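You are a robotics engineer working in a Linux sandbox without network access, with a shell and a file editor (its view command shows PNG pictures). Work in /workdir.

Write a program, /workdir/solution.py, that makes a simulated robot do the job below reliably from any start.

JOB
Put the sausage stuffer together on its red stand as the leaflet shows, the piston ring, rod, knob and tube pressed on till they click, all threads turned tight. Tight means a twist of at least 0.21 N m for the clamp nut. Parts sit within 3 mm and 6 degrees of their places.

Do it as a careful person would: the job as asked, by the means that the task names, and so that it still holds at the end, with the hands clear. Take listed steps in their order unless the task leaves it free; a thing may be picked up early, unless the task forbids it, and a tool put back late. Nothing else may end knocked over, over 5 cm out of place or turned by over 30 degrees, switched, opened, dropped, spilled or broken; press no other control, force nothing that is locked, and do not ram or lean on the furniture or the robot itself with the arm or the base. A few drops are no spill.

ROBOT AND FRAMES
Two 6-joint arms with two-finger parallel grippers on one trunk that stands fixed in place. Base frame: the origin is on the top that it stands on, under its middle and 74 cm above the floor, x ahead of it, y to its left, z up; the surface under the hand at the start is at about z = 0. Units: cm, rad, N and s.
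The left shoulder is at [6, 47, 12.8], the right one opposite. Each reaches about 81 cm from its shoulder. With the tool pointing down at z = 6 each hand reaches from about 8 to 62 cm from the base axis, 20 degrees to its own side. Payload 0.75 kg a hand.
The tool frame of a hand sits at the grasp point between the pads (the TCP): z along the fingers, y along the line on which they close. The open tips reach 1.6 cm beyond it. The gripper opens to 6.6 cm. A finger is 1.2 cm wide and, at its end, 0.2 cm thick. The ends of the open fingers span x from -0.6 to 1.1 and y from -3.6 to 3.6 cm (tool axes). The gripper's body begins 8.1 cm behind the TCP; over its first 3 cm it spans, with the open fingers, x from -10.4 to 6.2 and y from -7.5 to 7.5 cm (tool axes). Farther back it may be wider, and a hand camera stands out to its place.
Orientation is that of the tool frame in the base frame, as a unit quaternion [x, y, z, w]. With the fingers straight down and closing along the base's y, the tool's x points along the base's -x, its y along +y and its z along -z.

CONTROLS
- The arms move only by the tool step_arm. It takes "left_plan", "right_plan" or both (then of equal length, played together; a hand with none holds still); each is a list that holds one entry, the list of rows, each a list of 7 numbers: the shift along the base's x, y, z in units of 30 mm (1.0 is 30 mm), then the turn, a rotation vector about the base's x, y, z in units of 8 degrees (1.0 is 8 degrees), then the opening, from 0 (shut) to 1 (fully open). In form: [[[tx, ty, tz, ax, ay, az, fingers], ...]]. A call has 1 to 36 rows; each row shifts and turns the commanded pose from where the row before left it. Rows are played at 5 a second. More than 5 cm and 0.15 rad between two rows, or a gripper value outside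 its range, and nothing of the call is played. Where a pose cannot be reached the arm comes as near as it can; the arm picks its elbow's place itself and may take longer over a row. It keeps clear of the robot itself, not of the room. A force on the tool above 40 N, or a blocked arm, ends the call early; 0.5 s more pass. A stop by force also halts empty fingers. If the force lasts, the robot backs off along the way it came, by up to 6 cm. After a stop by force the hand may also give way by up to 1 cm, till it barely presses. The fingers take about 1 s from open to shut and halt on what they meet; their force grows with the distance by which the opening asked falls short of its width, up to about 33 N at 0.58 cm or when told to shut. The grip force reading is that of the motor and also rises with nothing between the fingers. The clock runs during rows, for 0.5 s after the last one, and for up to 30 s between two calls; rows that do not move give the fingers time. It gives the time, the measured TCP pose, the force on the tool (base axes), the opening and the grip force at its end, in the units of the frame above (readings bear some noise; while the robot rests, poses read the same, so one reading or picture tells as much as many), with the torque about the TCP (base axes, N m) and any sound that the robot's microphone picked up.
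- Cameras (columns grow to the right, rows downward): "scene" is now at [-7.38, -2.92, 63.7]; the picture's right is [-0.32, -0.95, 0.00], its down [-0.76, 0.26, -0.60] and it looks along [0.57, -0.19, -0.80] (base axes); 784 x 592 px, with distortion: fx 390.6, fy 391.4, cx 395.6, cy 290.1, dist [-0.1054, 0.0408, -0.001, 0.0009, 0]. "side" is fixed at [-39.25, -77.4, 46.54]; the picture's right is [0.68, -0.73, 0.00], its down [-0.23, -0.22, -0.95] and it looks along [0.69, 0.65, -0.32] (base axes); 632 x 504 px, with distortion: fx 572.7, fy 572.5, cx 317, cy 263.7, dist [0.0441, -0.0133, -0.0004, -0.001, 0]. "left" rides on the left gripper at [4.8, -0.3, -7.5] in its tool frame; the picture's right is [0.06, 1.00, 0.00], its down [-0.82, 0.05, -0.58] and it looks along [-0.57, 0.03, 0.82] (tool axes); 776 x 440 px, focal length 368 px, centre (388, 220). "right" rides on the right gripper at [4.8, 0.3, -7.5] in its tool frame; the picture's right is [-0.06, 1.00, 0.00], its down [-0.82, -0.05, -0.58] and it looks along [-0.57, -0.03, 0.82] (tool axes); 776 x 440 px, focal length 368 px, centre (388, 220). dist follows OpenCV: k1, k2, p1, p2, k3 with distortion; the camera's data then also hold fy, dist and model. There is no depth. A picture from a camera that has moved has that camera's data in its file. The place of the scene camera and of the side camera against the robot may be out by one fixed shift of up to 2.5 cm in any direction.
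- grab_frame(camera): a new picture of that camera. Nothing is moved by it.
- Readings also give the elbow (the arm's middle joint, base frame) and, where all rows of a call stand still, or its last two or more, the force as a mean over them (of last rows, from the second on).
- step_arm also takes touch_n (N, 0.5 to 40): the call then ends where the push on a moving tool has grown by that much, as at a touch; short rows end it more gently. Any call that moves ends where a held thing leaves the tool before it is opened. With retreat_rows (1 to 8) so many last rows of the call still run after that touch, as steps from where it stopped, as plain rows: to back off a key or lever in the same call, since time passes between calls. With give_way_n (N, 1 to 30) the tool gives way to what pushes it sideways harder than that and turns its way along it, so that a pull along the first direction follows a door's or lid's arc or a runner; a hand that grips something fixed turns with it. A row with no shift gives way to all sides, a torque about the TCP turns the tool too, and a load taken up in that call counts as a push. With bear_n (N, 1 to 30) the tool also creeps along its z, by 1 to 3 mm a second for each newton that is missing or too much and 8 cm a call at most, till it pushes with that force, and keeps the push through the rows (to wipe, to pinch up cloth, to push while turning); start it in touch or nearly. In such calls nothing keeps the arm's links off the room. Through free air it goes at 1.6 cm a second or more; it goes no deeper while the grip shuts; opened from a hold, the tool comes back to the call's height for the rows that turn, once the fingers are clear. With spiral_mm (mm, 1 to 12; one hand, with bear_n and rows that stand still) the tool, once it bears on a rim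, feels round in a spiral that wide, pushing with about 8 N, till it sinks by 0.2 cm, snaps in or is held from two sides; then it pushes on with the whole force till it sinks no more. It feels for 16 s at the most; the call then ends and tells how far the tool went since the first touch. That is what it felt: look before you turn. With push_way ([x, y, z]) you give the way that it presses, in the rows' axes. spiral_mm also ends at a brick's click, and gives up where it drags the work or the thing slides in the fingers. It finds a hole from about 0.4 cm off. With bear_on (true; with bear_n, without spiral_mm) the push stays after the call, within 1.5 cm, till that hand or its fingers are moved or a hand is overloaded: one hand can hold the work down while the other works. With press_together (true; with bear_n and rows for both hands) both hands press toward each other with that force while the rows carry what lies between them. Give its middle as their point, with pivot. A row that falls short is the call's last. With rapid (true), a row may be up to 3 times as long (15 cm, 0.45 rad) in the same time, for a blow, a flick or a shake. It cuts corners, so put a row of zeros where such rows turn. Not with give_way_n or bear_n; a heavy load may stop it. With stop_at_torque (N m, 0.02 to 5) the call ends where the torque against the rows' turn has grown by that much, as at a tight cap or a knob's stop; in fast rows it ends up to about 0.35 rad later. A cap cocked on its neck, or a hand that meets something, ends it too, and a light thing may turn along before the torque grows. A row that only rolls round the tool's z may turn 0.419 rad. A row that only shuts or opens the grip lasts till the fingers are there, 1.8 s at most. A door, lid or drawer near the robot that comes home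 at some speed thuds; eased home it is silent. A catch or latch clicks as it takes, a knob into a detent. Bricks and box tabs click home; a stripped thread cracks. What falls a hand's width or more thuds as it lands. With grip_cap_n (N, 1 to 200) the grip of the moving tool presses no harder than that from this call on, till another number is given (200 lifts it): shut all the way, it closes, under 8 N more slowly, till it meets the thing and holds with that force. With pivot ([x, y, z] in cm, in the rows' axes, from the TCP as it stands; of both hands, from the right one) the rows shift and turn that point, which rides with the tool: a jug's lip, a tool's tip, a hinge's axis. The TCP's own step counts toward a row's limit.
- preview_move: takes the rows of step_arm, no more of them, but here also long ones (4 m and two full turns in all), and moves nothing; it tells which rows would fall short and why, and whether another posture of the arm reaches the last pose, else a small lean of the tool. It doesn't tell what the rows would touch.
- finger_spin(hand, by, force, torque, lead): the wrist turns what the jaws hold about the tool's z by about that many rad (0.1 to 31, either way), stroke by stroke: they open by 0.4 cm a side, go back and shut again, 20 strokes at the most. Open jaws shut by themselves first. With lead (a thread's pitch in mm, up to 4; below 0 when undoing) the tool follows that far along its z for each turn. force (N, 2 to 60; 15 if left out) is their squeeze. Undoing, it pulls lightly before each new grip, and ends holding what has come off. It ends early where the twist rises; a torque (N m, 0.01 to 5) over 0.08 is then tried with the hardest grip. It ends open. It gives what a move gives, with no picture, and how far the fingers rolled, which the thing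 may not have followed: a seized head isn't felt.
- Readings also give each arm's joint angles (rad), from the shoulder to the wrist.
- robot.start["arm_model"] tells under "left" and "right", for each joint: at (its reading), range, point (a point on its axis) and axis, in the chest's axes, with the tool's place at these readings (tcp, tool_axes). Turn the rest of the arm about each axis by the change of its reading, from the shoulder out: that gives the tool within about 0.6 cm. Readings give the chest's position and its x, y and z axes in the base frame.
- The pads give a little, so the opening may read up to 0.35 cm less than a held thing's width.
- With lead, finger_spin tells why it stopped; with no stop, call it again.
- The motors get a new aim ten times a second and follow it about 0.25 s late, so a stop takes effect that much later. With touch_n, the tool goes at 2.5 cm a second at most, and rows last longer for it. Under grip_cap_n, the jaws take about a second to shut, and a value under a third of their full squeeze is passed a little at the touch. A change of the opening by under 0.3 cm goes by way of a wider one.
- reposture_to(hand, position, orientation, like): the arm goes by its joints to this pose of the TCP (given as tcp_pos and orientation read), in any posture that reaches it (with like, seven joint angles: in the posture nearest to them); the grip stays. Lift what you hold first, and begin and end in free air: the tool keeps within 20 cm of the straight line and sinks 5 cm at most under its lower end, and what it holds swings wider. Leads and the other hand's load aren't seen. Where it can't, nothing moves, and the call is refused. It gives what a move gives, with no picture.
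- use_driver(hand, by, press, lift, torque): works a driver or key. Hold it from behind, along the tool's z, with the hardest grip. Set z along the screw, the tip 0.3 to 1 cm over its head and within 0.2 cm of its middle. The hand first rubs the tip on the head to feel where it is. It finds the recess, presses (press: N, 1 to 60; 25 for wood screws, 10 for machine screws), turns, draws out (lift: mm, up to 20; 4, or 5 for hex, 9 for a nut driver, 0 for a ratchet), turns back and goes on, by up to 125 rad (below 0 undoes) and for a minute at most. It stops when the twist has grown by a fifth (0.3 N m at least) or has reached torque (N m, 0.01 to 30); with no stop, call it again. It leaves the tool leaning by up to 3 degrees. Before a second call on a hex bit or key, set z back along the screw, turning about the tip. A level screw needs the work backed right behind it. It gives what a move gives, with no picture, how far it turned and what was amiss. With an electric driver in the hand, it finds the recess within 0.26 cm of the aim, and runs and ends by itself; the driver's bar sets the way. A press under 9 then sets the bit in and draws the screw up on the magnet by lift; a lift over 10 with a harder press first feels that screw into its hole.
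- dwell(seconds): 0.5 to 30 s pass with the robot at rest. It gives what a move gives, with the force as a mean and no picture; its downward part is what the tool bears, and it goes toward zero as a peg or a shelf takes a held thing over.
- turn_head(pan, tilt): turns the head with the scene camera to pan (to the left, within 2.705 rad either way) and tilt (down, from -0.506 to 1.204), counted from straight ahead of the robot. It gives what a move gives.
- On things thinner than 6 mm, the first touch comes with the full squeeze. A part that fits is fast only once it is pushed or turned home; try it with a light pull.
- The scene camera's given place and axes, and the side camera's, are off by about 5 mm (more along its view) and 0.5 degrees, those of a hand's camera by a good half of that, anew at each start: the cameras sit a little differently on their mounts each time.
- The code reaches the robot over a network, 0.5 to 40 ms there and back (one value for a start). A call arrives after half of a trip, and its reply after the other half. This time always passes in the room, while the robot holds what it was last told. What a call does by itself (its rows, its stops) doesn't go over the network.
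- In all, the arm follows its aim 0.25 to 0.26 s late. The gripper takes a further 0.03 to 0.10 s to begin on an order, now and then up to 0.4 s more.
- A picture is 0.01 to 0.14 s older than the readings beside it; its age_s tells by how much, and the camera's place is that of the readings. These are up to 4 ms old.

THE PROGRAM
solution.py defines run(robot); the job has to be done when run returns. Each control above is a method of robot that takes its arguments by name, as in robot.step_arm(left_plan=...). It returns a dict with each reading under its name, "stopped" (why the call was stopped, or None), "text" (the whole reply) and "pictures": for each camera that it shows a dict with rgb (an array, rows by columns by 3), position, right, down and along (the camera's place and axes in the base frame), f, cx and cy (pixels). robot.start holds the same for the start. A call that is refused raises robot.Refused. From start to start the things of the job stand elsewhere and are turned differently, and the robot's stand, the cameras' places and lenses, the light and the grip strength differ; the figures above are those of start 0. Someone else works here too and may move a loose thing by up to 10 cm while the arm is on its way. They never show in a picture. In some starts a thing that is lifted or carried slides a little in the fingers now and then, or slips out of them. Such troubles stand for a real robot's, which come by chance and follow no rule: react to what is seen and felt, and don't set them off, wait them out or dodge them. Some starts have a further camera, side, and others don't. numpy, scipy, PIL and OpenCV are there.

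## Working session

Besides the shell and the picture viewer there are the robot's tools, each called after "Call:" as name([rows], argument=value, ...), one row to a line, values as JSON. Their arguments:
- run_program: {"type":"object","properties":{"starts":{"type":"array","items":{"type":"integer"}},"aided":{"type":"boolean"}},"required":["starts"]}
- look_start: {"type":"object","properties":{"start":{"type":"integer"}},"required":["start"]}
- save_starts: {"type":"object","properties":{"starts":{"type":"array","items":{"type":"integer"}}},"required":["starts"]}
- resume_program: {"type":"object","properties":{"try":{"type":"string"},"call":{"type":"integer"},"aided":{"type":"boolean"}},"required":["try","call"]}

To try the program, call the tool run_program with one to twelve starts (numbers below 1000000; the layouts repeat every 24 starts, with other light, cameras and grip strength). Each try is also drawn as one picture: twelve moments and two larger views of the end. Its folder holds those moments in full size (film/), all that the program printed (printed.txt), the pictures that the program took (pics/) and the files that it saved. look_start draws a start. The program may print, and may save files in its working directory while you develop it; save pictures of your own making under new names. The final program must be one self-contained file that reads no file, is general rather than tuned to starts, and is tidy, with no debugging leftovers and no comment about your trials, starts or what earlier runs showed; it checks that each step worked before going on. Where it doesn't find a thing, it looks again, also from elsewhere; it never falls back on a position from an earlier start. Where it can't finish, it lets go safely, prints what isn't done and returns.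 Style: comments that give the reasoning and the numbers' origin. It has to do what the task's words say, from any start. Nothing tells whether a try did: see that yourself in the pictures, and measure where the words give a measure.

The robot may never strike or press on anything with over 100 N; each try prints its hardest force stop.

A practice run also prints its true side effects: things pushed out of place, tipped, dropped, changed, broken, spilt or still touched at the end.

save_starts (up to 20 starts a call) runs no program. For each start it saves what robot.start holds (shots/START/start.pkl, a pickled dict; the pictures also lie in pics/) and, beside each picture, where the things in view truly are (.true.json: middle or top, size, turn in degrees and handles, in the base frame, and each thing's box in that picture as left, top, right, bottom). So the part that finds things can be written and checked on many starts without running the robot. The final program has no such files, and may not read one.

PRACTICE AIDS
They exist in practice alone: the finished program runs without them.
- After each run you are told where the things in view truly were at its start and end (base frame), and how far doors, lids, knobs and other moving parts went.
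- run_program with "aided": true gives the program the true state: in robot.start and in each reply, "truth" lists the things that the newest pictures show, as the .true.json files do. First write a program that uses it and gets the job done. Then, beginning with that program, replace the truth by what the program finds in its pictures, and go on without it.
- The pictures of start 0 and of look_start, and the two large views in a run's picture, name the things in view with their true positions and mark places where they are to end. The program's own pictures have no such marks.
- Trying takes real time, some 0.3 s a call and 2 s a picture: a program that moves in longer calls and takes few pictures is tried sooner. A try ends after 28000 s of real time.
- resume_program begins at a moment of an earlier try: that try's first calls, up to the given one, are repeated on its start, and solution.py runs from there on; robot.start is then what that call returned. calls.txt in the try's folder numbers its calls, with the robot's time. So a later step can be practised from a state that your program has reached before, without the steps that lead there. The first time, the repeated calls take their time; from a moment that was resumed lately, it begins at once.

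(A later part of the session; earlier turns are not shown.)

```bash
cd /workdir && cat src/f_arm.py src/h_run.py; cat dev/exp_drop.py dev/exp_thread.py; cat dev/wrap.py
```

```text
# ---------------------------------------------------------------- moving

class Stuck(Exception):
    """An attempt that can't be finished."""


class Dropped(Stuck):
    """The part has left the fingers."""


class BadGrip(Stuck):
    """The part can't be fitted the way it is held."""


class Arm:
    """One arm, commanded in true poses.

    Friction and sag make each joint stop short of its aim, so the aim is set ahead of the
    wanted angle. What this model misses is followed, from move to move, by a Kalman filter.
    """

    # In rad, from the gap between aim and reading: friction, its growth with the load, and the sag.
    FRICTION = np.array([2, 9.5, 8.5, 3, 5, 4]) * 1e-3
    FRICTION_BY_LOAD = np.array([0, 3.7, 0, 0, 0, 0]) * 1e-3
    SAG_BY_LOAD = np.array([0, -8, -3.7, 0, 0, 0]) * 1e-3
    SCATTER = 0.003
    OPEN = 6.6

    def __init__(self, robot, side, room):
        self.robot, self.side, self.room = robot, side, room
        self.model = Kinematics(robot.start["arm_model"][side], np.array(robot.start["chest position"]))
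        self.opening = self.OPEN  # as asked; `width` is as read
        self.way = np.zeros(6)  # the direction in which each joint last moved
        self.heard = ""  # all sounds since this was last cleared
        self.read(robot.start)
        self.start_over()
        self.mount = inv(self.read_pose) @ Picture(robot.start["pictures"][side]).camera
        self.calibration = self.table = None

    def start_over(self):
        """The robot has taken the measured pose as its command, with the sag made up for."""
        sag = self.SAG_BY_LOAD * self.model.load(self.q)
        self.aim, self.miss_doubt = self.q.copy(), spread(0.2, 0.4)
        self.miss = -np.linalg.solve(self.to_joints(self.q), sag)

    def read(self, reply):
        """Take the joint angles (good to 0.5 mrad) sharpened by the TCP's reading (0.1 mm, 1 mrad)."""
        self.reply, self.width = reply, reply[self.side + "_gripper_width"]
        self.force, self.twist = np.array(reply[self.side + "_force"]), reply[self.side + "_ft_torque"][2]
        *axis, w = reply[self.side + "_orientation"]
        self.read_pose = pose(reply[self.side + "_tcp_pos"], rot(unit(np.array(axis)) * 2 * np.arctan2(norm(axis), w)))
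        q = np.array(reply[self.side + "_joint angles"])[JOINTS]
        T, J = self.model.jacobian(q)
        weighted = J.T / np.repeat([0.012, 0.001], 3) ** 2
        self.q = q + np.linalg.solve(weighted @ J + np.eye(6) / 0.0005 ** 2, weighted @ twist_to(self.read_pose, T))

    @property
    def pose(self):
        return self.model.true(self.q)

    @property
    def snapped(self):
        """Whether a snap fit has been heard to take, and not to pop off since."""
        return self.heard.rfind("snap") > self.heard.rfind("pop")

    def frame(self):
        return self.robot.grab_frame(camera=self.side)["pictures"][self.side]

    def look(self):
        mount = self.calibration.mount
        picture = Picture(self.frame(), self.pose @ mount, mount, self.width)
        picture.table = self.table
        return picture

    def play(self, twists, **options):
        """Play twists of the commanded pose as rows. False if the stop that was asked for came."""
        rows = [[*(t[:3] / 3), *(np.degrees(t[3:]) / 8), self.opening / self.OPEN] for t in twists]
        for first in range(0, len(rows), 36):
            try:
                self.read(self.robot.step_arm(**{self.side + "_plan": [rows[first:first + 36]]}, **options))
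            except self.robot.Refused as refusal:
                raise Stuck(f"a move was refused: {refusal}") from None
            why, self.heard = self.reply["stopped"], self.heard + str(self.reply.get("heard", ""))
            if why or "commanded pose is now" in self.reply["text"]:
                self.start_over()
            if "out of reach" in self.reply["text"]:  # the rest of the rows weren't played
                self.way, self.miss_doubt = np.zeros(6), spread(0.2, 0.4)
                self.aim = self.ahead(self.q, self.way)
                raise Stuck("the arm fell short of a pose")
            if (why and "left the tool" in why) or (self.opening == 0 and self.width < 0.3):
                raise Dropped("there is nothing between the fingers")
            if why and ("passed its limit" in why or not options):
                raise Stuck("the arm ran into something")
            if why:
                return False
        return True

    def send(self, aims):
        """Go through joint aims, one to a row where a row's limits (5 cm, 0.15 rad) allow."""
        twists, last = [], self.model.forward(self.aim)[0]
        for aim in aims:
            T = self.model.forward(aim)[0]
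            step = twist_to(T, last)
            n = int(max(norm(step[:3]) / 4.9, norm(step[3:]) / 0.147)) + 1
            twists += [step / n] * n
            last, self.aim = T, aim
        self.play(twists)

    def to_joints(self, q):
        """Matrix from `miss` (a shift along the base's axes, a turn about the tool's) to joint angles."""
        T, J = self.model.jacobian(q)
        G = inv(J)
        return np.c_[G[:, :3], G[:, 3:] @ T[:3, :3]]

    def ahead(self, q, way):
        """The aim at which joints that move in these directions come to rest at q."""
        load = self.model.load(q)
        friction = self.FRICTION + self.FRICTION_BY_LOAD * np.abs(load)
        return q + way * friction + self.SAG_BY_LOAD * load + self.to_joints(q) @ self.miss

    def learn(self, moved, travel):
        """Update `miss` from the joints that have just moved freely. It drifts by about
        3 mrad a joint for each radian of travel."""
        G = self.to_joints(self.q)
        self.miss_doubt += inv(G) @ np.diag(0.003 ** 2 * (travel + 0.05)) @ inv(G).T
        H, error = G[moved], np.clip(self.aim - self.ahead(self.q, self.way), -0.015, 0.015)[moved]
        gain = self.miss_doubt @ H.T @ inv(H @ self.miss_doubt @ H.T + self.SCATTER ** 2 * np.eye(len(H)))
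        self.miss += gain @ error
        self.miss_doubt -= gain @ H @ self.miss_doubt

    def follow(self, path, pace, free=True):
        """Go through joint vectors at `pace` cm a row. `free`: nothing is touched on the way."""
        aims, aim, first, wanted, run = [], self.aim, self.q, self.q, np.zeros(6)
        for start, end in zip([self.q, *path], path):
            move = self.model.jacobian((start + end) / 2)[1] @ (end - start)
            n = int(max(norm(move[:3]) / pace, norm(move[3:]) / min(0.13, 0.06 * pace))) + 1
            for q in np.linspace(start, end, n + 1)[1:]:
                # A joint is thrown into reverse only for more than an encoder's step.
                step = q - wanted
                moves = (step * self.way > 0) | (np.abs(step) > 0.0015)
                run = np.where(moves, step + run * (run * step > 0), run)
                self.way, wanted = np.where(moves, np.sign(step), self.way), np.where(moves, q, wanted)
                aim = np.where(moves, self.ahead(q, self.way), aim)
                aims.append(aim)
        self.send(aims)
        if free:
            self.learn(np.abs(run) > 0.012, np.abs(self.q - first))

    def move(self, goal, pace=1.5, free=True, partly=False):
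        """Go along the straight line to a pose, or with `partly` as far as it is in reach."""
        start, path = self.pose, [self.q]
        move = twist_to(goal, start)
        n = int(max(norm(move[:3]) / pace, norm(move[3:]) / 0.1)) + 1
        while len(path) <= n and (q := self.model.solve(nudge(start, move * len(path) / n), path[-1])) is not None:
            path.append(q)
        if len(path) <= n and not partly:
            raise Stuck("a pose is out of reach")
        self.follow(path[1:], 1.01 * pace, free)

    def withdraw(self, shift):
        self.move(pose(shift) @ self.pose, 0.9, partly=True)

    def settle(self, goal, way, tolerance, point=(0, 0, 0)):
        """Come to `goal` ready to go on along `way`, with the tool's `point` within the tolerance
        of that line and 2 mm along it. Joints stick and then jump, so a correction takes a
        run-up of 12 mrad, and each move still scatters by 0.6 mm: it is repeated till one is good."""
        self.move(goal)
        q, miss = self.model.solve(goal, self.q), self.miss.copy()
        if q is None:
            raise Stuck("a pose is out of reach")
        rate = np.linalg.solve(self.model.jacobian(q)[1], np.r_[way, 0, 0, 0])
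        for _ in range(10):
            error = put(goal, point) - put(self.pose, point)
            if norm(np.cross(error, way)) < tolerance and abs(error @ way) < 0.2:
                break
            if norm((self.miss - miss)[:3]) > 0.7:  # the model is never that far out
                self.miss = miss
                raise Stuck("something is in the hand's way")
            self.way = np.where(rate > 0, 1, -1)
            back = self.ahead(q - self.way * np.maximum(0.4 * np.abs(rate), 0.012), -self.way)
            self.send([back, back, self.ahead(q, self.way), self.ahead(q, self.way)])
            self.learn(self.way != 0, np.zeros(6))

    def relax(self):
        """Aim at the middle of the joints' friction, so that the arm neither presses nor creeps."""
        self.way = np.zeros(6)
        self.send([self.ahead(self.q, self.way)] * 2)

    def grip(self, opening):
        self.opening = float(np.clip(opening, 0, self.OPEN))
        self.relax()

    def roll(self, angle, step, **options):
        """Turn the last joint alone, by `step` rad a row."""
        axis = self.model.forward(self.aim)[0][:3, :3] @ rot(-self.miss[3:]) @ UP
        self.aim = self.aim + angle * np.eye(6)[5]
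        self.miss[3:] = rot(-angle * UP) @ self.miss[3:]
        n = int(abs(angle) / step) + 1
        return self.play([np.r_[0, 0, 0, axis * angle / n]] * n, **options)

    def column(self, q):
        """Postures above this one, every 3 cm: straight up while the arm reaches, then lifted at the shoulder."""
        nodes, T = [q], self.model.true(q)
        while len(nodes) < 10 and (q := self.model.solve(shifted(z=3 * len(nodes)) @ T, q)) is not None:
            nodes.append(q)
        return nodes + [nodes[-1] - [0, 0.05 * k, 0, 0, 0, 0] for k in range(1, 11 - len(nodes))]

    def route(self, ups, downs, free):
        """The shortest way up one column, across by free postures and down the other (A*).
        Across, the joints move evenly, if need be by way of postures scattered round the columns."""
        def length(a, b):
            return norm((b - a) * [40, 40, 30, 10, 15, 5], axis=-1)  # cm that a radian moves the hand

        dice = np.random.default_rng(0)
        vias = [q for q in dice.choice(ups + downs, 400) + dice.normal(0, 0.3, (400, 6)) if self.model.allows(q)]
        nodes = np.array(downs + ups + vias)
        toll = np.r_[3 * np.arange(len(downs)), 3 * np.arange(len(ups)), [12] * len(vias)]
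        todo, rest = {k for k, q in enumerate(nodes) if free(q)}, length(nodes, downs[0])
        queue = [(toll[k] + rest[k], toll[k], [k]) for k in sorted(todo) if 0 <= k - len(downs) < len(ups)]
        heapq.heapify(queue)
        rest[:len(downs)] = 0
        for _ in range(4000 if min(todo, default=np.inf) < len(downs) else 0):
            if not queue:
                break
            _, cost, way = heapq.heappop(queue)
            a, b = nodes[way[-2:][0]], nodes[way[-1]]
            if way[-1] not in todo or not all(map(free, np.linspace(a, b, int(length(a, b) / 1.5) + 2))):
                continue
            if way[-1] < len(downs):
                # Doubled corners give the lagging arm time to reach them.
                return ups[1:way[0] - len(downs)] + list(np.repeat(nodes[way], 2, axis=0)) + downs[:way[-1]][::-1]
            todo.remove(way[-1])
            costs = cost + length(b, nodes) + toll
            for k in todo:
                heapq.heappush(queue, (costs[k] + rest[k], costs[k], way + [k]))
        return None

    def travel(self, q_goal, loads=(np.zeros((0, 3)),), opening=None):
        """Go by a clear way, with the first of `loads` (points in the tool frame) for which there
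        is one. On the move the arm strays by up to 1 cm, so narrow ways are taken slowly, and a
        narrow end from rest."""
        def gap(q):
            return self.room.arm_gap(self.model, q, points, ["clutter"])

        def free(q):
            return gap(q) > margin and put(self.model.true(q), points)[:, 2].min() > CLUTTER_TOP + margin

        if q_goal is None:
            raise Stuck("a pose is out of reach")
        for load, margin in itertools.product(loads, (1.5, 1.0, 0.5)):
            points = np.vstack([hand_points(max(self.width, opening or 0)), load])
            if path := self.route(self.column(self.q), self.column(q_goal), free):
                break
        else:
            raise Stuck("there is no clear way for the arm")
        end = []
        while gap(path[-1]) <= margin:
            end.insert(0, path.pop())
        self.opening = opening or self.opening
        self.follow(path, margin * (1.7 if len(load) else 2.3))
        if end:
            self.settle(self.model.true(path[-1]), -UP, 0.15)
            self.follow(end, 1.0)


# One nut alone only rocks the yoke on the barrel, so the first to be tightened is taken twice.
STEPS = [("calibrate",), ("survey",),
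         *[("mount", name) for name in ("seal", "piston", "ring", "rod", "barrel", "yoke", "bush")],
         *[(step, name) for name in ("nut 1", "nut 2") for step in ("mount", "run_down")],
         *[("tighten", name) for name in ("nut 2", "nut 1", "nut 2")],
         ("mount", "knob"), ("mount", "tube")]


def run(robot):
    job = Job(robot)
    left = list(itertools.dropwhile(lambda step: job.attempt(*step), STEPS))
    if not job.attempt("leave"):
        left.append(("leave",))
    print("Not done: " + ", ".join(map(" ".join, left)) if left else "The stuffer is together.")


# ======== experiment: let parts fall on purpose (not part of the final program)
_ORDER = ["seal", "piston", "ring", "yoke", "bush", "nut 1", "nut 2", "knob", "tube"]
_X = {"todo": None, "n": 0}
_carry = Job.carry_to
def _carry2(self, T):
    import sys
    if _X["todo"] is None:
        _X["dice"] = np.random.default_rng(int(abs(self.stand[0, 3]) * 1e6) % 100000)
        _X["todo"] = _PLAN(_X["dice"])
    name, arm = self.held[0], self.arm
    if sys._getframe(1).f_code.co_name != "bring" or name not in _X["todo"]:
        return _carry(self, T)
    _X["todo"].remove(name)
    u, send = _X["dice"].uniform(0.25, 1.25), arm.send
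    def drop():
        arm.opening = self.opening + 0.8 if self.opening < 5.8 else 6.6
        arm.play([np.zeros(6)] * 8); arm.start_over()
        print(f"DROP {name} u {u:.2f} at {(inv(self.stand) @ arm.pose @ self.held[1])[:3, 3]}")
        raise Dropped("let fall on purpose")
    def cut(aims):
        del arm.send
        send(aims[:max(1, int(u * len(aims)))]); drop()
    if u < 1: arm.send = cut
    _carry(self, T); drop()
Job.carry_to = _carry2
_over = Job.overhead
def _over2(self, point, turn, *a):
    out = _over(self, point, turn, *a)
    if out and _X.get("rec") is not None:
        p = out[0]; tr = _LOG[-1]["r"].get("truth") or []
        _X["rec"]["views"].append(dict(data=dict(_LOG[-1]["pics"]["right"]), camera=p.camera, mount=self.arm.calibration.mount, width=self.arm.width, table=p.table, truth=tr))
    return out
Job.overhead = _over2
_hunt = Job.hunt
def _hunt2(self, name):
    _X["n"] += 1
    rec = _X["rec"] = dict(name=name, seen=self.last_seen.get(name), views=[], parts=dict(self.parts), stand=self.stand, posts=dict(self.room.posts), foot=self.room.leaflet_foot)
    try:
        if _X.get("material"):
            for turn in 0, 70, -70: self.overhead(np.r_[self.last_seen[name], 0], turn)
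            raise Stuck("material only")
        _hunt(self, name)
    finally:
        _X["rec"] = None; rec["found"] = self.parts.get(name)
        _pk.dump(rec, open(f"hunt{_X['n']}.pkl", "wb"))
        c = self.stand[:3, 3]
        tr = {str((np.round(np.array(t["centre"]) - c, 1).tolist(), t["tilt"])) for v in rec["views"] for t in v["truth"] if _NAMES.get(t["name"]) == kind_of(name)}
        F = rec["found"]
        print(f"HUNT {name} {len(rec['views'])} views truth {' '.join(tr)} found", None if F is None else ((F @ middle_of(kind_of(name)))[:3, 3] - c).round(1), None if F is None else round(np.degrees(np.arccos(np.clip(F[2, 2], -1, 1)))))
Job.hunt = _hunt2

# ======== experiment: let the yoke go while it is being threaded (not part of the final program)
_LAST = 9
_X2 = {"at": None, "k": 0}
_line = Job.line_up
def _line2(self, goal, height):
    if self.held and self.held[0] == "yoke" and _X2["at"] != -1:
        if _X2["at"] is None:
            _X2["dice"] = np.random.default_rng(int(abs(self.stand[0, 3]) * 1e6) % 100000)
            _X2["at"] = _X2["dice"].choice([0, 1, 1, 2, 2])
        if _X2["k"] == _X2["at"]:
            _X2["at"] = -1; arm = self.arm
            if height > 3: goal = goal @ shifted(*_X2["dice"].normal(0, 0.12, 2))
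            _line(self, goal, height)
            arm.opening = 6.2
            arm.play([np.zeros(6)] * 8); arm.start_over()
            print(f"DROP yoke at {height}")
            raise Dropped("let fall on purpose")
        _X2["k"] += 1
    _line(self, goal, height)
Job.line_up = _line2
_PLAN = lambda dice: []
_thr = search_threaded
def search_threaded(*a):
    t = _tm.process_time(); out = _thr(*a)
    print(f"    threaded cpu {_tm.process_time() - t:.1f}", [(round(m, 2), T[:3, 3].round(2)) for m, T in out]); return out


# ======== development wrapper (not part of the final program)
import pickle as _pk, time as _tm, traceback as _tb, os as _os, re as _re
np.set_printoptions(precision=2, suppress=True, linewidth=220)
_LOG, _FITS, _ST = [], [], {"job": None, "n": 0}
_NAMES={'base seal':'seal','stuffer barrel':'barrel','piston':'piston','yoke bar':'yoke','guide bush':'bush','piston ring':'ring','push rod':'rod','clamp nut':'nut','palm knob':'knob','stuffing tube':'tube'}
_STD = ("t:", "left_", "right_", "chest", "head", "right joints", "left joints", "truth")
class _Rec:
    def __init__(s, robot):
        s._r, s.start, s.Refused = robot, robot.start, robot.Refused
    def __getattr__(s, name):
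        def call(**kw):
            r = getattr(s._r, name)(**kw)
            _ST["n"] += 1
            e = {k: v for k, v in r.items() if k != "pictures"}
            pics = {c: dict(p, rgb=cv2.imencode(".png", p["rgb"])[1]) for c, p in (r.get("pictures") or {}).items()}
            for c, p in (r.get("pictures") or {}).items(): _ST["last"] = (_ST["n"], p["rgb"]); _IDS[id(p["rgb"])] = _ST["n"]; _KEEP.append(p["rgb"]); del _KEEP[:-40]
            job = _ST["job"]
            _LOG.append(dict(n=_ST["n"], name=name, kw=kw, r=e, pics=pics, aim=None if job is None else job.arm.aim))
            if name != "grab_frame":
                sd = "left" if "left_plan" in kw or kw.get("hand") == "left" else "right"
                extra = " | ".join(l for l in r["text"].split("\n") if l.strip() and not l.startswith(_STD))
                rows = len(kw.get(sd + "_plan", [[]])[0]); opt = {k: v for k, v in kw.items() if "plan" not in k}
                print(f"  #{_ST['n']} t{r.get('t')} {name[:4]} {sd[0]}{rows} {opt or ''} p{r.get(sd+'_tcp_pos')} F{r.get(sd+'_force')} Mz{r.get(sd+'_ft_torque',[0]*3)[2]} q6 {r.get(sd+'_joint angles',[0])[-1]} w{r.get(sd+'_gripper_width')} g{r.get(sd+'_finger_force')} {extra[:400]}")
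            elif r.get("truth") and job is not None and job.arm.calibration:
                S = job.stand; c = min([np.array([x, y, 0]) for x in (35.9, 30.9) for y in (-20.78, -15.78)], key=lambda c: norm(c - S[:3, 3]))
                near = [(f"{_NAMES[t['name']]}", np.round(np.array(t["centre"]) - c, 2).tolist(), t["tilt"], t.get("yaw")) for t in r["truth"] if t["name"] in _NAMES and (_NAMES[t["name"]] == _ST.get("cur"))]
                if job.held:
                    H = job.arm.pose @ job.held[1]; near.append(("believed", np.round((inv(S) @ H @ middle_of(kind_of(job.held[0])))[:3, 3], 2).tolist()))
                print(f"  #{_ST['n']} pic truth", near)
            return r
        return call
_IDS, _KEEP = {}, []
_fit, _seek = fit, seek
def _logged(pictures, solids, guess, doubt, others, out, who):
    name = next((n for n, s in SOLIDS.items() if s is solids), "other"); job = _ST["job"]; p = pictures[-1]
    rel = twist_to(inv(job.stand) @ out[0], EYE); d = twist_to(out[0], guess)
    ax = job.stand[:3, :3].T @ out[0][:3, 2]
    print(f"    fit {who} {name} share {out[1]:.2f} moved mm{d[:3]*10} deg{np.degrees(d[3:])} at{rel[:3]} axis{np.degrees(ax[:2])}")
    _FITS.append(dict(n=_IDS.get(id(p.rgb)), who=who, name=name, guess=guess, doubt=doubt, T=out[0], share=out[1], camera=p.camera, mount=job.arm.calibration.mount, width=job.arm.width,
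                      others=[(next((n for n, s in SOLIDS.items() if s is so), None), T) for so, T in others], table=p.table, q=job.arm.q, stand=job.stand))
def fit(pictures, solids, guess, doubt, others=(), *a, **k):
    out = _fit(pictures, solids, guess, doubt, others, *a, **k)
    import sys
    who = sys._getframe(1).f_code.co_name
    if who in ("measure_held", "sight_stand"): _logged(pictures, solids, guess, doubt, others, out, "firm" if who[0] == "m" else who)
    return out
def seek(picture, solids, guess, doubt, others):
    out = _seek(picture, solids, guess, doubt, others)
    import sys
    who = sys._getframe(1).f_code.co_name
    _logged([picture], solids, guess, doubt, others, out, {"sought": "loose", "sight_loose": "confirm"}.get(who, who))
    return out
_search = search
def search(pictures, kind, *a):
    out = _search(pictures, kind, *a)
    print(f"    search {kind} in {len(pictures)}:", " ".join(f"{m:.2f}{T[:3, 3].round(1)}z{T[2, 2]:.1f}" for m, T in out[:3]))
    return out
_askew = search_askew
def search_askew(pictures, kind, *a):
    out = _askew(pictures, kind, *a)
    print(f"    askew {kind} in {len(pictures)}:", " ".join(f"{m:.2f}{T[:3, 3].round(1)}z{T[2, 2]:.2f}" for m, T in out[:3]))
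    return out
_mh = Job.measure_held
def _mh2(self, picture):
    g = self.gripped
    try: return _mh(self, picture)
    finally:
        if self.gripped is not g: d = twist_to(self.gripped, g); print(f"    SLID {self.held[0]} mm{d[:3]*10} deg{np.degrees(d[3:])}")
Job.measure_held = _mh2
def _trace(cls, *names):
    for n in names:
        if not hasattr(cls, n): continue
        def make(f, n):
            def g(self, *a, **k):
                if a and isinstance(a[0], str): _ST["cur"] = a[0].split()[0]
                print(f"> {n} {[x for x in a if isinstance(x,(str,int,float))]} cpu{_tm.process_time():.0f}")
                r = f(self, *a, **k)
                if isinstance(r, (tuple, float, bool, int)) and len(str(r)) < 80: print(f"< {n} {r}")
                if n == "survey":
                    print("stand", self.stand[:2, 3], np.degrees(rotvec(self.stand[:3, :3])[2]), "cal", self.arm.calibration.x[:12] * 1e3, "foot", self.room.leaflet_foot, "clutter", len(self.room.posts["clutter"]))
                    print({k: T[:3, 3].round(1).tolist() for k, T in self.parts.items()})
                return r
            return g
        setattr(cls, n, make(getattr(cls, n), n))
_lower, _settle = Job.lower, Arm.settle
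def _lower2(self, goal, *a):
    r = _lower(self, goal, *a); H = self.arm.pose @ self.steered
    print(f"    lower to {a[0]:.2f}: {r:.2f} aside(base) {(H[:3, 3] - put(goal, r * UP)) * 10}"); return r
def _settle2(self, goal, way, tol, point=(0, 0, 0)):
    _settle(self, goal, way, tol, point); print("    settled", (put(self.pose, point) - put(goal, point)) * 10)
Job.lower, Arm.settle = _lower2, _settle2
_trace(Job, *globals().get("_TRACED", "survey pick bring let_go hunt press tighten enter lay_down rub sight_nut".split()))
# state after each step, for resume_program
_CL = {c.__name__: c for c in (Job, Arm, Room, Kinematics, Calibration, Picture)}
class _P(_pk.Pickler):
    def persistent_id(s, o):
        if isinstance(o, _Rec): return "robot"
        if isinstance(o, type) and o.__name__ in _CL: return o.__name__
class _U(_pk.Unpickler):
    def persistent_load(s, k): return _ST["robot"] if k == "robot" else _CL[k]
_attempt = Job.attempt
def _attempt2(self, *a):
    _ST["step"] = _ST.get("step", 0) + 1
    if _ST["step"] <= _ST.get("skip", 0): return True
    if _ST["step"] > globals().get("_LAST", 99): raise SystemError("stopped on purpose")
    r = _attempt(self, *a)
    print(f"= step {_ST['step']} {a} done at call {_ST['n']} cpu{_tm.process_time():.0f}")
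    if r and _ST["step"] > 1:
        with open(f"state{_ST['step']}.pkl", "wb") as h: _P(h).dump((_ST["n"], _ST["step"], dict(self.__dict__, views=[])))
    return r
Job.attempt = _attempt2
_init = Job.__init__
def _new(self, robot):
    _ST["robot"] = robot
    if "_RESUME" in globals():
        import io, base64
        _ST["n"], _ST["skip"], self.__dict__ = _U(io.BytesIO(base64.b64decode(_RESUME))).load()
        self.arm.read(robot.start)
    else: _init(self, robot)
    _ST["job"] = self
Job.__init__ = _new
_run = run
def run(robot):
    st = robot.start
    _LOG.append(dict(n=0, name="start", kw={}, r={k: v for k, v in st.items() if k != "pictures"}, pics={c: dict(p, rgb=cv2.imencode(".png", p["rgb"])[1]) for c, p in (st.get("pictures") or {}).items()}))
    try:
        import contextlib
        with open("trace.txt", "w", buffering=1) as f, contextlib.redirect_stdout(f):
            try: _run(_Rec(robot))
            except Exception: print(_tb.format_exc())
    finally:
        _pk.dump(dict(log=_LOG, fits=_FITS), open("log.pkl", "wb"))
        T = open("trace.txt").read().split("\n")
        print("\n".join([l[:200] for l in T if l and not l.startswith((" ", ">", "<", "{", "stand ", "="))][-8:]))
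```

```bash
cd /workdir && grep -n "DROP\|HUNT\|can't be reached" runs/051_start1/trace.txt runs/052_start17/trace.txt runs/052_start3/trace.txt | cut -c1-220 | head -30; for r in 051_start1 052_start17 052_start3; do grep -B2 -A2 "^DROP" runs/$r/trace.txt | cut -c1-200; done; cat src/b_parts.py
```

```text
runs/051_start1/trace.txt:94:HUNT piston 3 views truth ([-1.5, 12.0, 1.7], 0) found [-0.4 11.8  1.6] 0
runs/051_start1/trace.txt:319:DROP yoke at 4.7
runs/051_start1/trace.txt:397:HUNT yoke 6 views truth ([-1.7, 0.2, 21.0], 38) found [-0.5  0.1 20.9] 37
runs/051_start1/trace.txt:399:mount yoke: the yoke can't be reached
runs/051_start1/trace.txt:476:HUNT yoke 6 views truth ([-1.7, 0.2, 21.0], 38) found [-0.5  0.1 20.9] 32
runs/051_start1/trace.txt:478:mount yoke: the yoke can't be reached
runs/051_start1/trace.txt:555:HUNT yoke 6 views truth ([-1.7, 0.2, 21.0], 38) found [-0.6  0.1 20.9] 38
runs/051_start1/trace.txt:557:mount yoke: the yoke can't be reached
runs/051_start1/trace.txt:581:HUNT yoke 3 views truth ([-1.7, 0.2, 21.0], 38) found [-0.7  0.1 21.1] 34
runs/051_start1/trace.txt:583:mount yoke: the yoke can't be reached
runs/051_start1/trace.txt:660:HUNT yoke 6 views truth ([-1.7, 0.2, 21.0], 38) found [-0.5  0.1 20.9] 34
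runs/051_start1/trace.txt:662:mount yoke: the yoke can't be reached
runs/051_start1/trace.txt:739:HUNT yoke 6 views truth ([-1.7, 0.2, 21.0], 38) found [-0.5  0.1 20.9] 32
runs/051_start1/trace.txt:741:mount yoke: the yoke can't be reached
runs/051_start1/trace.txt:765:HUNT yoke 3 views truth ([-1.7, 0.2, 21.0], 38) found [-0.7  0.1 21.1] 36
runs/051_start1/trace.txt:767:mount yoke: the yoke can't be reached
runs/051_start1/trace.txt:844:HUNT yoke 6 views truth ([-1.7, 0.2, 21.0], 38) found [-0.5  0.1 20.9] 36
runs/051_start1/trace.txt:846:mount yoke: the yoke can't be reached
runs/051_start1/trace.txt:923:HUNT yoke 6 views truth ([-1.7, 0.2, 21.0], 38) found [-0.5  0.1 21. ] 36
runs/051_start1/trace.txt:925:mount yoke: the yoke can't be reached
runs/052_start17/trace.txt:316:DROP yoke at 3.56
runs/052_start17/trace.txt:387:HUNT yoke 3 views truth ([-0.8, -0.7, 21.0], 37) found [-0.4 -0.1 21. ] 37
runs/052_start17/trace.txt:389:mount yoke: the yoke can't be reached
runs/052_start17/trace.txt:459:HUNT yoke 3 views truth ([-0.8, -0.7, 21.0], 37) found [-0.4 -0.1 21. ] 38
runs/052_start17/trace.txt:461:mount yoke: the yoke can't be reached
runs/052_start17/trace.txt:531:HUNT yoke 3 views truth ([-0.8, -0.7, 21.0], 37) found [-0.4 -0.1 21. ] 37
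runs/052_start17/trace.txt:533:mount yoke: the yoke can't be reached
runs/052_start17/trace.txt:603:HUNT yoke 3 views truth ([-0.8, -0.7, 21.0], 37) found [-0.4 -0.1 21. ] 37
runs/052_start17/trace.txt:605:mount yoke: the yoke can't be reached
runs/052_start17/trace.txt:675:HUNT yoke 3 views truth ([-0.8, -0.7, 21.0], 37) found [-0.4 -0.1 21. ] 37
    settled [-0.39  0.32 -0.47]
  #175 t281.6 step r8  p[31.12, -15.64, 24.1] F[-1.1, -1.8, -0.6] Mz0.0 q6 -0.635 w6.23 g0.1 
DROP yoke at 4.7
mount yoke: let fall on purpose
> hunt ['yoke'] cpu44
    settled [-0.   -0.42  0.29]
  #174 t270.1 step r8  p[31.24, -15.87, 23.35] F[6.5, 10.5, 4.1] Mz-0.02 q6 -0.672 w6.24 g0.0 
DROP yoke at 3.56
mount yoke: let fall on purpose
> hunt ['yoke'] cpu44
    settled [-0.35 -0.12 -0.12]
  #532 t1164.4 step r8  p[35.41, -20.09, 23.23] F[6.5, 6.3, 0.3] Mz-0.01 q6 -0.784 w6.23 g0.2 
DROP yoke at 3.56
mount yoke: let fall on purpose
> hunt ['yoke'] cpu237
# ---------------------------------------------------------------- the kit

# All sizes were measured by fitting these outlines to close-up pictures from many sides.
# A part's origin is the middle of its underside, z its axis. The stand's origin is on the
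# table under the cup, with the spout towards -x and the tie rods along y.
TIE_ROD_Y, TIE_ROD_TOP = 5.41, 20.76
SPOUT = shifted(z=3.0) @ turned(y=-90)

SOLIDS = {
    "stand": [
        Slab(4.97, 7.48, 0.2, 0.6),
        Lathe([(3.606, 0.6), (3.606, 6.38), (3.247, 6.38), (3.247, 4.6), (1.144, 4.6), (0, 4.6)],
              blind=[0]),
        Lathe([(1.54, 3), (1.54, 5.26), (1.064, 5.26), (1.064, 6.555), (0.65, 6.555), (0.65, 3.5)],
              SPOUT, blind=[0, 5]),
        *[Lathe([(0.39, 0.6), (0.39, TIE_ROD_TOP), (0, TIE_ROD_TOP)], shifted(y=y), blind=[0])
          for y in (-TIE_ROD_Y, TIE_ROD_Y)],
        *[Lathe([(0.476, 0.6), (0.476, 0.975), (0, 0.975)], shifted(x, y))
          for x in (-3.72, 3.72) for y in (-6.22, 6.22)]],
    "seal": [Lathe([(2.09, 0), (2.99, 0), (2.99, 0.5), (2.09, 0.5), (2.09, 0)], blind=[4])],
    "piston": [Lathe([(0, 0), (2.615, 0), (2.615, 0.85), (1.99, 0.85), (1.99, 1.66), (1.11, 1.66),
                      (1.11, 3.4), (0.6, 3.4), (0.6, 1.5)], blind=[8])],
    "ring": [Lathe([(2.05, 0), (2.592, 0), (2.592, 0.7), (2.05, 0.7), (2.05, 0)], blind=[4])],
    "rod": [Lathe([(0, 0), (0.485, 0), (0.607, 0.12), (0.607, 14.88), (0.485, 15), (0, 15)], blind=[3])],
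    "barrel": [Lathe([(2.68, 0), (3.01, 0), (3.01, 12.5), (2.68, 12.5), (2.68, 0)], blind=[0, 4])],
    "yoke": [
        Slab(7.1, 1.98, 1.2, 1.15),  # its edges are rounded, and show half a mm below its top
        *[Lathe([(r, 1.15), (0, 1.15)], shifted(x))
          for x, r in ((0, 1.05), (TIE_ROD_Y, 0.47), (-TIE_ROD_Y, 0.47))]],
    "bush": [Lathe([(0, 0), (0.9, 0), (0.9, 1.14), (1.5, 1.14), (1.5, 2), (0.64, 2), (0.64, 0)],
                   blind=[6])],
    "nut": [Lathe([(0, 0), (0.835, 0), (0.835, 0.56), (1.44, 0.56), (1.44, 1.6), (0.39, 1.6),
                   (0.39, 0)], blind=[6])],
    "knob": [Lathe([(0, 0), (1.4, 0), (1.4, 1.6), (2.2, 1.6), (2.2, 2.67), (1.0, 3.3),
                    (0, 3.35)], blind=[5])],
    "tube": [Lathe([(0, 0), (1.58, 0), (1.58, 1.6), (1.4, 1.6), (0.9, 2.8), (0.78, 10), (0, 10)],
                   blind=[3, 4])],
}
SYMMETRIC = "seal", "ring", "rod", "barrel", "yoke"  # the same either way up


def finger_corners(opening, side):
    """Corners of a finger's outline in the tool frame, fitted to pictures at four openings:
    the tip's two corners, and a point up the inner and up the outer edge."""
    corners = np.array([(0.85, 0.02, 1.6), (-0.165, 0, 1.57), (-2.156, 0.552, -4), (1.587, 1.572, -2)])
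    return (corners + [0, opening / 2, 0]) * [1, side, 1]


def finger_edges(opening):
    fingers = [finger_corners(opening, side) for side in (-1, 1)]
    return [Wires([c[[i, j]] for c in fingers for i, j in ((0, 1), (1, 2), (0, 3))], 16)]
```

```bash
cd /workdir && cat src/c_see2.py; cat src/e_room.py
```

```text
# ---------------------------------------------------------------- finding things by colour

# Colours as (brightness, redness, blueness) = log G, log R/G, log B/G, each less the table's,
# which takes out the light and the camera's cast. Medians and spreads are of pixels on the parts.
RED = (-0.8, 0.95, 0.04), (0.5, 0.3, 0.12)
COLOURS = {
    "table": ((0.0, 0.0, 0.0), (0.4, 0.05, 0.05)),
    "stand": RED,
    "yoke": RED,
    "seal": ((-0.27, 0.68, -0.42), (0.3, 0.14, 0.14)),
    "piston": ((0.27, 0.10, 0.13), (0.2, 0.05, 0.05)),
    "ring": ((-1.15, 0.17, 0.05), (0.35, 0.12, 0.12)),
    "rod": ((-0.13, 0.15, 0.03), (0.25, 0.09, 0.1)),
    "barrel": ((0.2, 0.04, 0.14), (0.15, 0.05, 0.04)),
    "bush": ((-0.25, 0.35, -0.79), (0.45, 0.1, 0.27)),
    "nut": ((-0.92, 0.10, 0.11), (0.3, 0.07, 0.07)),
    "knob": ((-0.55, 0.33, -0.06), (0.3, 0.09, 0.1)),
    "tube": ((0.36, 0.11, 0.12), (0.25, 0.05, 0.05)),
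}

# The table top is searched in cells: from the arms' bases to past the leaflet's foot,
# and from the right edge to the neighbouring kit.
CELL = 0.4
CELLS_X, CELLS_Y = np.arange(0, 60, CELL), np.arange(-60, 26, CELL)
CELLS = grid(CELLS_X, CELLS_Y)


def likeness(hue, kind):
    middle, sigma = COLOURS[kind]
    return np.exp(-0.5 * (((hue - middle) / sigma) ** 2).sum(-1) ** 2 / 4)


def table_hue(pictures):
    """The commonest colour where the table lies in these pictures of one camera."""
    points = grid(np.arange(10, 48), np.arange(-40, 10), [0])
    hues = np.vstack([p.read(p.hue, p.project(points[p.shows(points, ())])) for p in pictures])
    middle = np.median(hues, 0)
    for width in (0.12, 0.08, 0.05, 0.05):
        middle = np.median(hues[norm((hues - middle)[:, 1:], axis=1) < width], 0)
    return middle


def plan_view(pictures, kind, z):
    """How like `kind` each cell looks at this height, and how well it is seen, by picture.
    Steep views count most, as less stands in their way."""
    points = np.c_[CELLS, np.full(len(CELLS), z)]
    like, weight = [], []
    for p in pictures:
        pixels = p.project(points)
        like.append(likeness(p.read(p.hue, pixels) - p.table, kind))
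        weight.append(p.read(p.open, pixels) * unit(points - p.camera[:3, 3])[:, 2] ** 4)
    shape = len(pictures), len(CELLS_X), len(CELLS_Y)
    return np.reshape(like, shape), np.reshape(weight, shape)


def footprint(kind, T):
    """Filter that answers a body seen from above: plus on it, minus in a band round it."""
    n = 2 * int(9 / CELL) + 1
    points = np.c_[grid(*[(np.arange(n) - n // 2) * CELL] * 2), np.zeros(n * n)]
    eye = 1000 * UP
    reach = [s.hit(put(inv(T), eye), unit(points - eye) @ T[:3, :3]) for s in SOLIDS[kind]]
    body = np.isfinite(reach).any(0).reshape(n, n).astype(np.uint8)
    if kind == "barrel":  # its far wall shows through it, so it looks solid
        body = (norm(points, axis=1) < 3).reshape(n, n).astype(np.uint8)
    disc = [cv2.getStructuringElement(cv2.MORPH_ELLIPSE, (k, k)) for k in (3, 7)]
    band = cv2.dilate(body, disc[1]) - cv2.dilate(body, disc[0])
    return body / body.sum() - 0.9 * band / band.sum()


def middle_of(kind):
    """The middle of a part's axis, in its own frame."""
    return shifted(z=max(s.height if isinstance(s, Slab) else s.outline[:, 1].max()
                         for s in SOLIDS[kind]) / 2)


def resting(kind):
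    """The poses in which a part can rest on the table, its middle over the origin: on its
    underside first, then on each other edge of its outline's hull that has the centre of mass
    over it, its top towards x. Long thin parts don't stay standing."""
    if kind == "yoke":
        return [EYE]
    outline, poses = SOLIDS[kind][0].outline, []
    r, z = ((outline[1:] + outline[:-1]) / 2).T
    centre = np.average(z, weights=r * r * np.diff(outline[:, 1])) * UP
    hull = cv2.convexHull(np.float32(np.vstack([outline, outline * [-1, 1]])))[:, 0]
    for a, b in zip(hull, np.roll(hull, -1, axis=0)):
        T = turned(y=np.degrees(abs(np.arctan2(b[1] - a[1], b[0] - a[0])))) @ inv(middle_of(kind))
        ends, top = put(T, [(a[0], 0, a[1]), (b[0], 0, b[1])]), put(T, centre)
        stable = ends[:, 0].min() - 0.1 < top[0] < ends[:, 0].max() + 0.1
        if stable and a[0] + b[0] >= 0 and norm(b - a) > max(0.8, 0.4 * (top[2] - ends[0, 2])):
            poses.append(shifted(z=-ends[0, 2]) @ T)
    return [T for T in sorted(poses, key=lambda T: -T[2, 2]) if T[2, 2] > -0.1 or kind not in SYMMETRIC]


def laid_out(kind):
    """How a part lies at the start: the rod in the rack's block, the rings on its rails, and
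    the tube on its collar and tip."""
    if kind == "tube":
        return resting(kind)[1:2]
    return [shifted(z={"rod": 0.8, "seal": 1.75, "ring": 1.75}.get(kind, 0))]


def colour_heights(kind, rest):
    """The heights at which a resting part's colour is looked for."""
    if rest[2, 2] > 0.99 and kind in ("rod", "barrel", "piston", "knob"):
        return {"rod": [7, 9, 11, 13, 15], "barrel": [2, 6, 10], "piston": [0.8], "knob": [2.3]}[kind]
    z = put(rest, part_points(kind))[:, 2]
    return [0.25 * z.min() + 0.75 * z.max() if abs(rest[2, 2]) > 0.99 else z.mean()]


def search(pictures, kind, rests, allowed, others, count=4):
    """Candidates for a part among the allowed cells, best first, as (merit, pose).

    Colour proposes them; the merit joins it with the share of the outline found as edges.
    """
    found = []
    for rest in rests:
        headings = range(0, 360, 12) if kind == "yoke" or abs(rest[2, 2]) < 0.99 else [0]
        views = [plan_view(pictures, kind, z) for z in colour_heights(kind, rest)]
        like = np.mean([(v * w).sum(0) / (w.sum(0) + 0.02) for v, w in views], 0)
        answers = np.array([cv2.filter2D(like, -1, footprint(kind, turned(z=h) @ rest)) for h in headings])
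        score = np.where(allowed, answers.max(0).ravel(), 0)
        for _ in range(count):
            cell = score.argmax()
            if score[cell] < max(0.1, 0.4 * max([c for c, _ in found], default=0)):
                break
            heading = headings[answers.reshape(len(headings), -1)[:, cell].argmax()]
            found.append((score[cell], shifted(*CELLS[cell]) @ turned(z=heading) @ rest))
            score[norm(CELLS - CELLS[cell], axis=1) < 2.5] = 0
    ranked = []
    for colour, T in sorted(found, key=lambda f: -f[0])[:count * len(rests)]:
        middle = (T @ middle_of(kind))[None, :3, 3]
        clear = [p for p in pictures if p.shows(middle, others)[0]]
        clear = sorted(clear, key=lambda p: norm(p.camera[:3, 3] - middle))[:4]
        if clear:
            T = fit(clear, SOLIDS[kind], T, spread([0.5, 0.5, 0.01], [0.1, 0.1, 6]), others, (8, 6, 4, 3, 2))[0]
            share = np.mean([p.evidence(SOLIDS[kind], T, others, 2)[2] for p in clear])
            ranked.append((share * np.sqrt(colour), T))
    return sorted(ranked, key=lambda f: -f[0])


def attitudes(kind):
    """Turns that cover the ways in which a part can lie, closely enough for a fit to take over."""
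    if kind == "yoke":
        turns = [turned(z=h) @ turned(y=tilt) for h in range(0, 180, 12) for tilt in span(30, 15)]
    else:
        turns = [turned(z=h) @ turned(y=tilt) for tilt in np.arange(0, 91 if kind in SYMMETRIC else 181, 22.5)
                 for h in np.arange(0, 360, 25 / max(np.sin(np.radians(tilt)), 0.01))]
    return np.array(turns)[:, :3, :3]


def rate(pictures, solids, T, others):
    """Fit a rough pose. Returns how many edge points it explains, its share of outline, and the pose.
    Each picture gets 1 mm of play. Right fits then have a share of 0.65 and more and wrong ones up
    to 0.6, except the part upside down, which explains fewer edges."""
    T = fit(pictures, solids, T, spread(0.4, 10), others, (6, 4, 3, 2))[0]
    shares = np.array([fit([p], solids, T, spread(0.1, 1), others, (5, 3, 2, 2))[1] for p in pictures])
    return (shares - 0.35) @ [len(p.outline(solids, T, others)[0]) for p in pictures], shares.mean(), T


def search_threaded(pictures, place, others):
    """Like `search`, for a yoke that has slid down the push rod, into its place or onto a rim
    above that. It goes by edges alone, as the stand below is red too."""
    solids = SOLIDS["yoke"]
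    guesses = [place @ shifted(z=z) @ turned(z=heading) for heading in range(0, 180, 12) for z in (0, 0, 1.5, 3)]
    doubt = spread([0.2, 0.2, 0.5], [5, 5, 4])
    rough = [seek(p, solids, T, doubt, others) for T, p in zip(guesses, itertools.cycle(pictures))]
    rated = [rate(pictures, solids, T, others) for T, _ in sorted(rough, key=lambda f: -f[1])[:8]]
    _, share, T = max(rated, key=lambda f: f[0])
    return [(share ** 2, T)] if share > 0.62 else []


def search_askew(pictures, kind, places, others):
    """Like `search`, for a part that leans on something or has fallen on the stand, its middle
    near one of `places`. At the likeliest places, each attitude climbs to where the colour is
    on the body and not round it; the edges then decide between the attitudes."""
    dice, solids, centre, turns = np.random.default_rng(0), SOLIDS[kind], inv(middle_of(kind)), attitudes(kind)
    body = dice.permutation(put(centre, part_points(kind)))[:60]
    body -= 0.12 * unit(body)
    ways = np.array([(np.cos(a), np.sin(a)) for a in np.arange(12) * np.pi / 6])
    maps = [cv2.GaussianBlur(likeness(p.hue - p.table, kind), (0, 0), 1.5) * p.open for p in pictures]
    for (p, like), T in itertools.product(zip(pictures, maps), [T for twin, T in others if twin is solids]):
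        cv2.fillConvexPoly(like, cv2.convexHull(np.int32(p.project(put(T, part_points(kind))))), 0)

    def colour(middles, turns):
        points, total = middles[:, None] + body @ turns.transpose(0, 2, 1), 0
        for p, like in zip(pictures, maps):
            on = p.project(points)
            off = np.take_along_axis(on, (on @ ways.T).argmax(1)[..., None], 1) + 7 * ways
            total += np.sqrt(np.maximum(p.read(like, on).mean(1) - 1.3 * p.read(like, off).mean(1), 0))
        return total / len(pictures)

    likely, most, found = colour(places, dice.choice(turns, len(places))), 0, []
    for _ in range(5):
        middles = np.tile(places[likely.argmax()], (len(turns), 1))
        likely[norm(places - middles[0], axis=1) < 4] = 0
        score = colour(middles, turns)
        for step in np.geomspace(0.8, 0.08, 60):
            tried = middles + dice.normal(0, step, middles.shape)
            new = colour(tried, turns)
            middles[new > score], score = tried[new > score], np.maximum(new, score)
        best = pose(middles[score.argmax()], turns[score.argmax()])
        clear = [p for p in pictures if p.shows(put(best, 1.2 * body), others).mean() > 0.3]
        if len(clear) < 2 or score.max() < 0.3:
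            continue
        reaches = np.geomspace(0.8 * clear[0].focal[0] / norm(clear[0].camera[:3, 3] - best[:3, 3]), 3, 5)
        fits = [fit(clear, solids, pose(middles[k], turns[k]) @ centre, spread(0.4, 10), (), reaches)
                for k in np.flatnonzero(score > 0.6 * score.max())]
        upright = [seek(p, solids, pose(best[:3, 3]) @ centre, spread(0.35, 3), others) for p in clear]
        for T, *_ in sorted(fits, key=lambda f: -f[1])[:8] + upright:
            explained, share, T = rate(clear, solids, T, others)
            if share > 0.62 and explained > most:
                most, found = explained, [(share ** 2 * np.sqrt(score.max()), T)]
    return found


def find_stand(picture):
    """Rough pose of the stand in the head camera's picture: red on its plate, none beside it."""
    red = likeness(picture.hue - picture.table, "stand")
    on = grid(np.linspace(-4.4, 4.4, 7), np.linspace(-6.9, 6.9, 9), [0.6])
    off = np.vstack([grid(np.linspace(-4, 4, 5), [-8.3, 8.3], [0.6]),
                     grid([-5.8, 5.8], [-7, -6, -5, 5, 6, 7], [0.4])])
    spots = grid(np.arange(15, 55, 0.5), np.arange(-45, 10, 0.5), [0])
    best = 0.3, None
    for heading in span(45, 5):
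        T = turned(z=heading)
        on_red, off_red = (picture.read(red, picture.project(spots[:, None] + put(T, p))).mean(1)
                           for p in (on, off))
        score = on_red - off_red
        if score.max() > best[0]:
            best = score.max(), shifted(*spots[score.argmax()]) @ T
    return best[1]


def spot_stand(picture, guess):
    """Move a guess of the stand across the view, by up to 160 px, onto the red in the picture."""
    step, margin = 4, 40
    red = ((likeness(picture.hue - picture.table, "stand") - 0.25) * picture.open)[::step, ::step]
    pixels = grid(*(np.arange(n) * step for n in red.shape))[:, ::-1]
    seen = inv(guess) @ picture.camera
    rays = unit(np.c_[(pixels - picture.centre) / picture.focal, np.ones(len(pixels))]) @ seen[:3, :3].T
    body = np.isfinite([s.hit(seen[:3, 3], rays) for s in SOLIDS["stand"][:2]]).any(0)
    body = body.reshape(red.shape).astype(np.uint8)
    pattern = 1.7 * body - 0.7 * cv2.dilate(body, np.ones((7, 7), np.uint8))
    match = cv2.matchTemplate(np.float32(np.pad(red, margin)), np.float32(pattern), cv2.TM_CCORR)
    across = step * (np.array(cv2.minMaxLoc(match)[3]) - margin) / picture.focal
    return nudge(guess, np.r_[picture.camera[:3, :2] @ across * inv(seen)[2, 3], 0, 0, 0])


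# ---------------------------------------------------------------- keeping clear

def box_points(low, high):
    """Points on a box's faces, so close that a tie rod between them is within 0.25 cm of one."""
    points = grid(*(np.linspace(a, b, int((b - a) / 0.9) + 2) for a, b in zip(low, high)))
    return points[(np.isclose(points, low) | np.isclose(points, high)).any(1)]


# The gripper behind its fingers, in the tool frame, as measured with the other hand's camera:
# rail, its tapered plate, motor, the unused camera with its strut, the hand camera, the wrist.
HAND_BODY = np.vstack([box_points(*box) for box in [
    ((-2.4, -7.5, -10.7), (2.4, 7.5, -8.1)),
    *[((0.15 * y - 3.5, -y, -10.7), (3.5 - 0.15 * y, y, -10.3)) for y in (1, 2.5, 3.5, 5)],
    ((-2.5, -1.8, -14), (2.5, 1.8, -10.7)), ((-10.4, -2.1, -14.5), (-5, 2.1, -10.2)),
    ((-5, -1, -13), (-2.5, 1, -10.5)), ((3.5, -1.2, -9.5), (6.2, 1.2, -6.8)),
    ((-2.7, -2.7, -20), (2.7, 2.7, -14))]])
# One finger in slices: z, its reach along x, and along y beyond half the opening.
FINGER = np.vstack([grid(np.linspace(x0, x1, 5), np.linspace(y0, y1, 3), [z]) for z, x0, x1, y0, y1 in [
    (1.6, -0.3, 0.85, 0, 0.2), (0.6, -0.6, 1.1, 0.1, 0.55), (-0.5, -0.95, 1.3, 0.2, 1.0),
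    (-2, -1.5, 1.7, 0.35, 1.6), (-3.5, -2.0, 2.3, 0.5, 2.3), (-5, -2.6, 3.0, 0.6, 2.8),
    (-6.5, -2.6, 3.0, 0.3, 2.8), (-8, -2, 2, 0.3, 2.8)]])
# The forearm, as (along it from the wrist, sideways, down): its motors, then its tube. The tube
# gets 0.8 cm more than it measures, since the calibration places the hand better than the elbow.
FOREARM = [box_points((-2, -4.4, -2.3), (12, 4.4, 2.3)), box_points((11.5, -2.5, -2.5), (28, 2.5, 2.5))]
TIP = 1.6  # the fingertips' reach beyond the TCP
CLUTTER_TOP = 4  # the height of the rack and of the other kit's parts


def hand_points(opening):
    finger = FINGER + [0, opening / 2, 0]
    return np.vstack([HAND_BODY, finger, finger * [1, -1, 1]])


def part_points(kind):
    return np.vstack([s.edges(100 * np.ones(3))[0][::3] for s in SOLIDS[kind]])


def part_posts(kind, T):
    """Upright cylinders (x, y, radius, top) that enclose a part."""
    points = put(T, part_points(kind))
    if kind == "yoke":
        spine, radius = put(T, grid(span(5.6, 1.4), [0], [0])), 2.15
    elif abs(T[2, 2]) < 0.9:
        spine = put(T, np.linspace(0, 2, 8)[:, None] * middle_of(kind)[:3, 3])
        radius = SOLIDS[kind][0].outline[:, 0].max()
    else:
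        spine, radius = T[None, :3, 3], norm(points[:, :2] - T[:2, 3], axis=1).max()
    return [(x, y, radius, points[:, 2].max()) for x, y, _ in spine]


class Room:
    """What the arms must keep clear of: upright cylinders by name, and the leaning leaflet."""

    LEAFLET_LEAN, LEAFLET_TOP = 0.58, 26.5  # cm back for each cm up, and its height

    def __init__(self):
        self.leaflet_foot = np.inf
        # The head's pole, and each arm's base plate, the zone that the robot keeps out of, and its shoulder.
        self.posts = {"robot": [(0, 0, 5.5, 10), (-2, 0, 4, 70)]
                      + [(6, y, r, top) for y in (-47, 47) for r, top in ((11, 2.5), (10.5, 9), (6.8, 18))]}

    def add_stand(self, T):
        posts = [(0, 0, 3.6, 6.4), (-4.2, 0, 1.55, 4.55), (-5.6, 0, 1.1, 4.1)]
        posts += [(x, y, 1.9, 0.9) for x in span(3.4, 3.4) for y in span(6, 3)]
        ties = [(0, y, 0.4, TIE_ROD_TOP) for y in (-TIE_ROD_Y, TIE_ROD_Y)]
        for name, local in ("stand", posts), ("tie rods", ties):
            self.posts[name] = [(*put(T, [x, y, 0])[:2], r, top) for x, y, r, top in local]

    def gap(self, points, without=()):
        """The least distance from the points to anything but the table and the named things."""
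        posts = np.array([p for name, group in self.posts.items() if name not in without for p in group])
        low, high = points.min(0) - 5, points.max(0) + 5
        posts = posts[(posts[:, 3] > low[2]) & ((posts[:, :2] + posts[:, 2:3] > low[:2])
                                                & (posts[:, :2] - posts[:, 2:3] < high[:2])).all(1)]
        x, y, z = points.T[:, :, None]
        to_posts = np.maximum(np.hypot(x - posts[:, 0], y - posts[:, 1]) - posts[:, 2], z - posts[:, 3])
        before = (self.leaflet_foot + self.LEAFLET_LEAN * z - x) / np.hypot(1, self.LEAFLET_LEAN)
        return min(to_posts.min(initial=5), np.maximum(before, z - self.LEAFLET_TOP).min())

    def arm_gap(self, kinematics, q, points, without=()):
        """The same for an arm: its forearm, and `points` that ride with its tool."""
        T, axes, joints = kinematics.forward(kinematics.bent(q))
        forearm = np.vstack([joints[4] + local @ [-axes[3], side, np.cross(side, axes[3])]
                             for local, side in zip(FOREARM, (axes[4], axes[2]))])
        return min(self.gap(put(T, points), without), self.gap(forearm, without),
                   put(T, HAND_BODY)[:, 2].min())


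def downward(heading, lean=0.0):
    """Tool pose with the fingers down. Its camera looks along `heading` (degrees from x),
    and the fingers lean that way by `lean`, about the line on which they close."""
    return turned(z=heading) @ turned(y=180 - lean)
```

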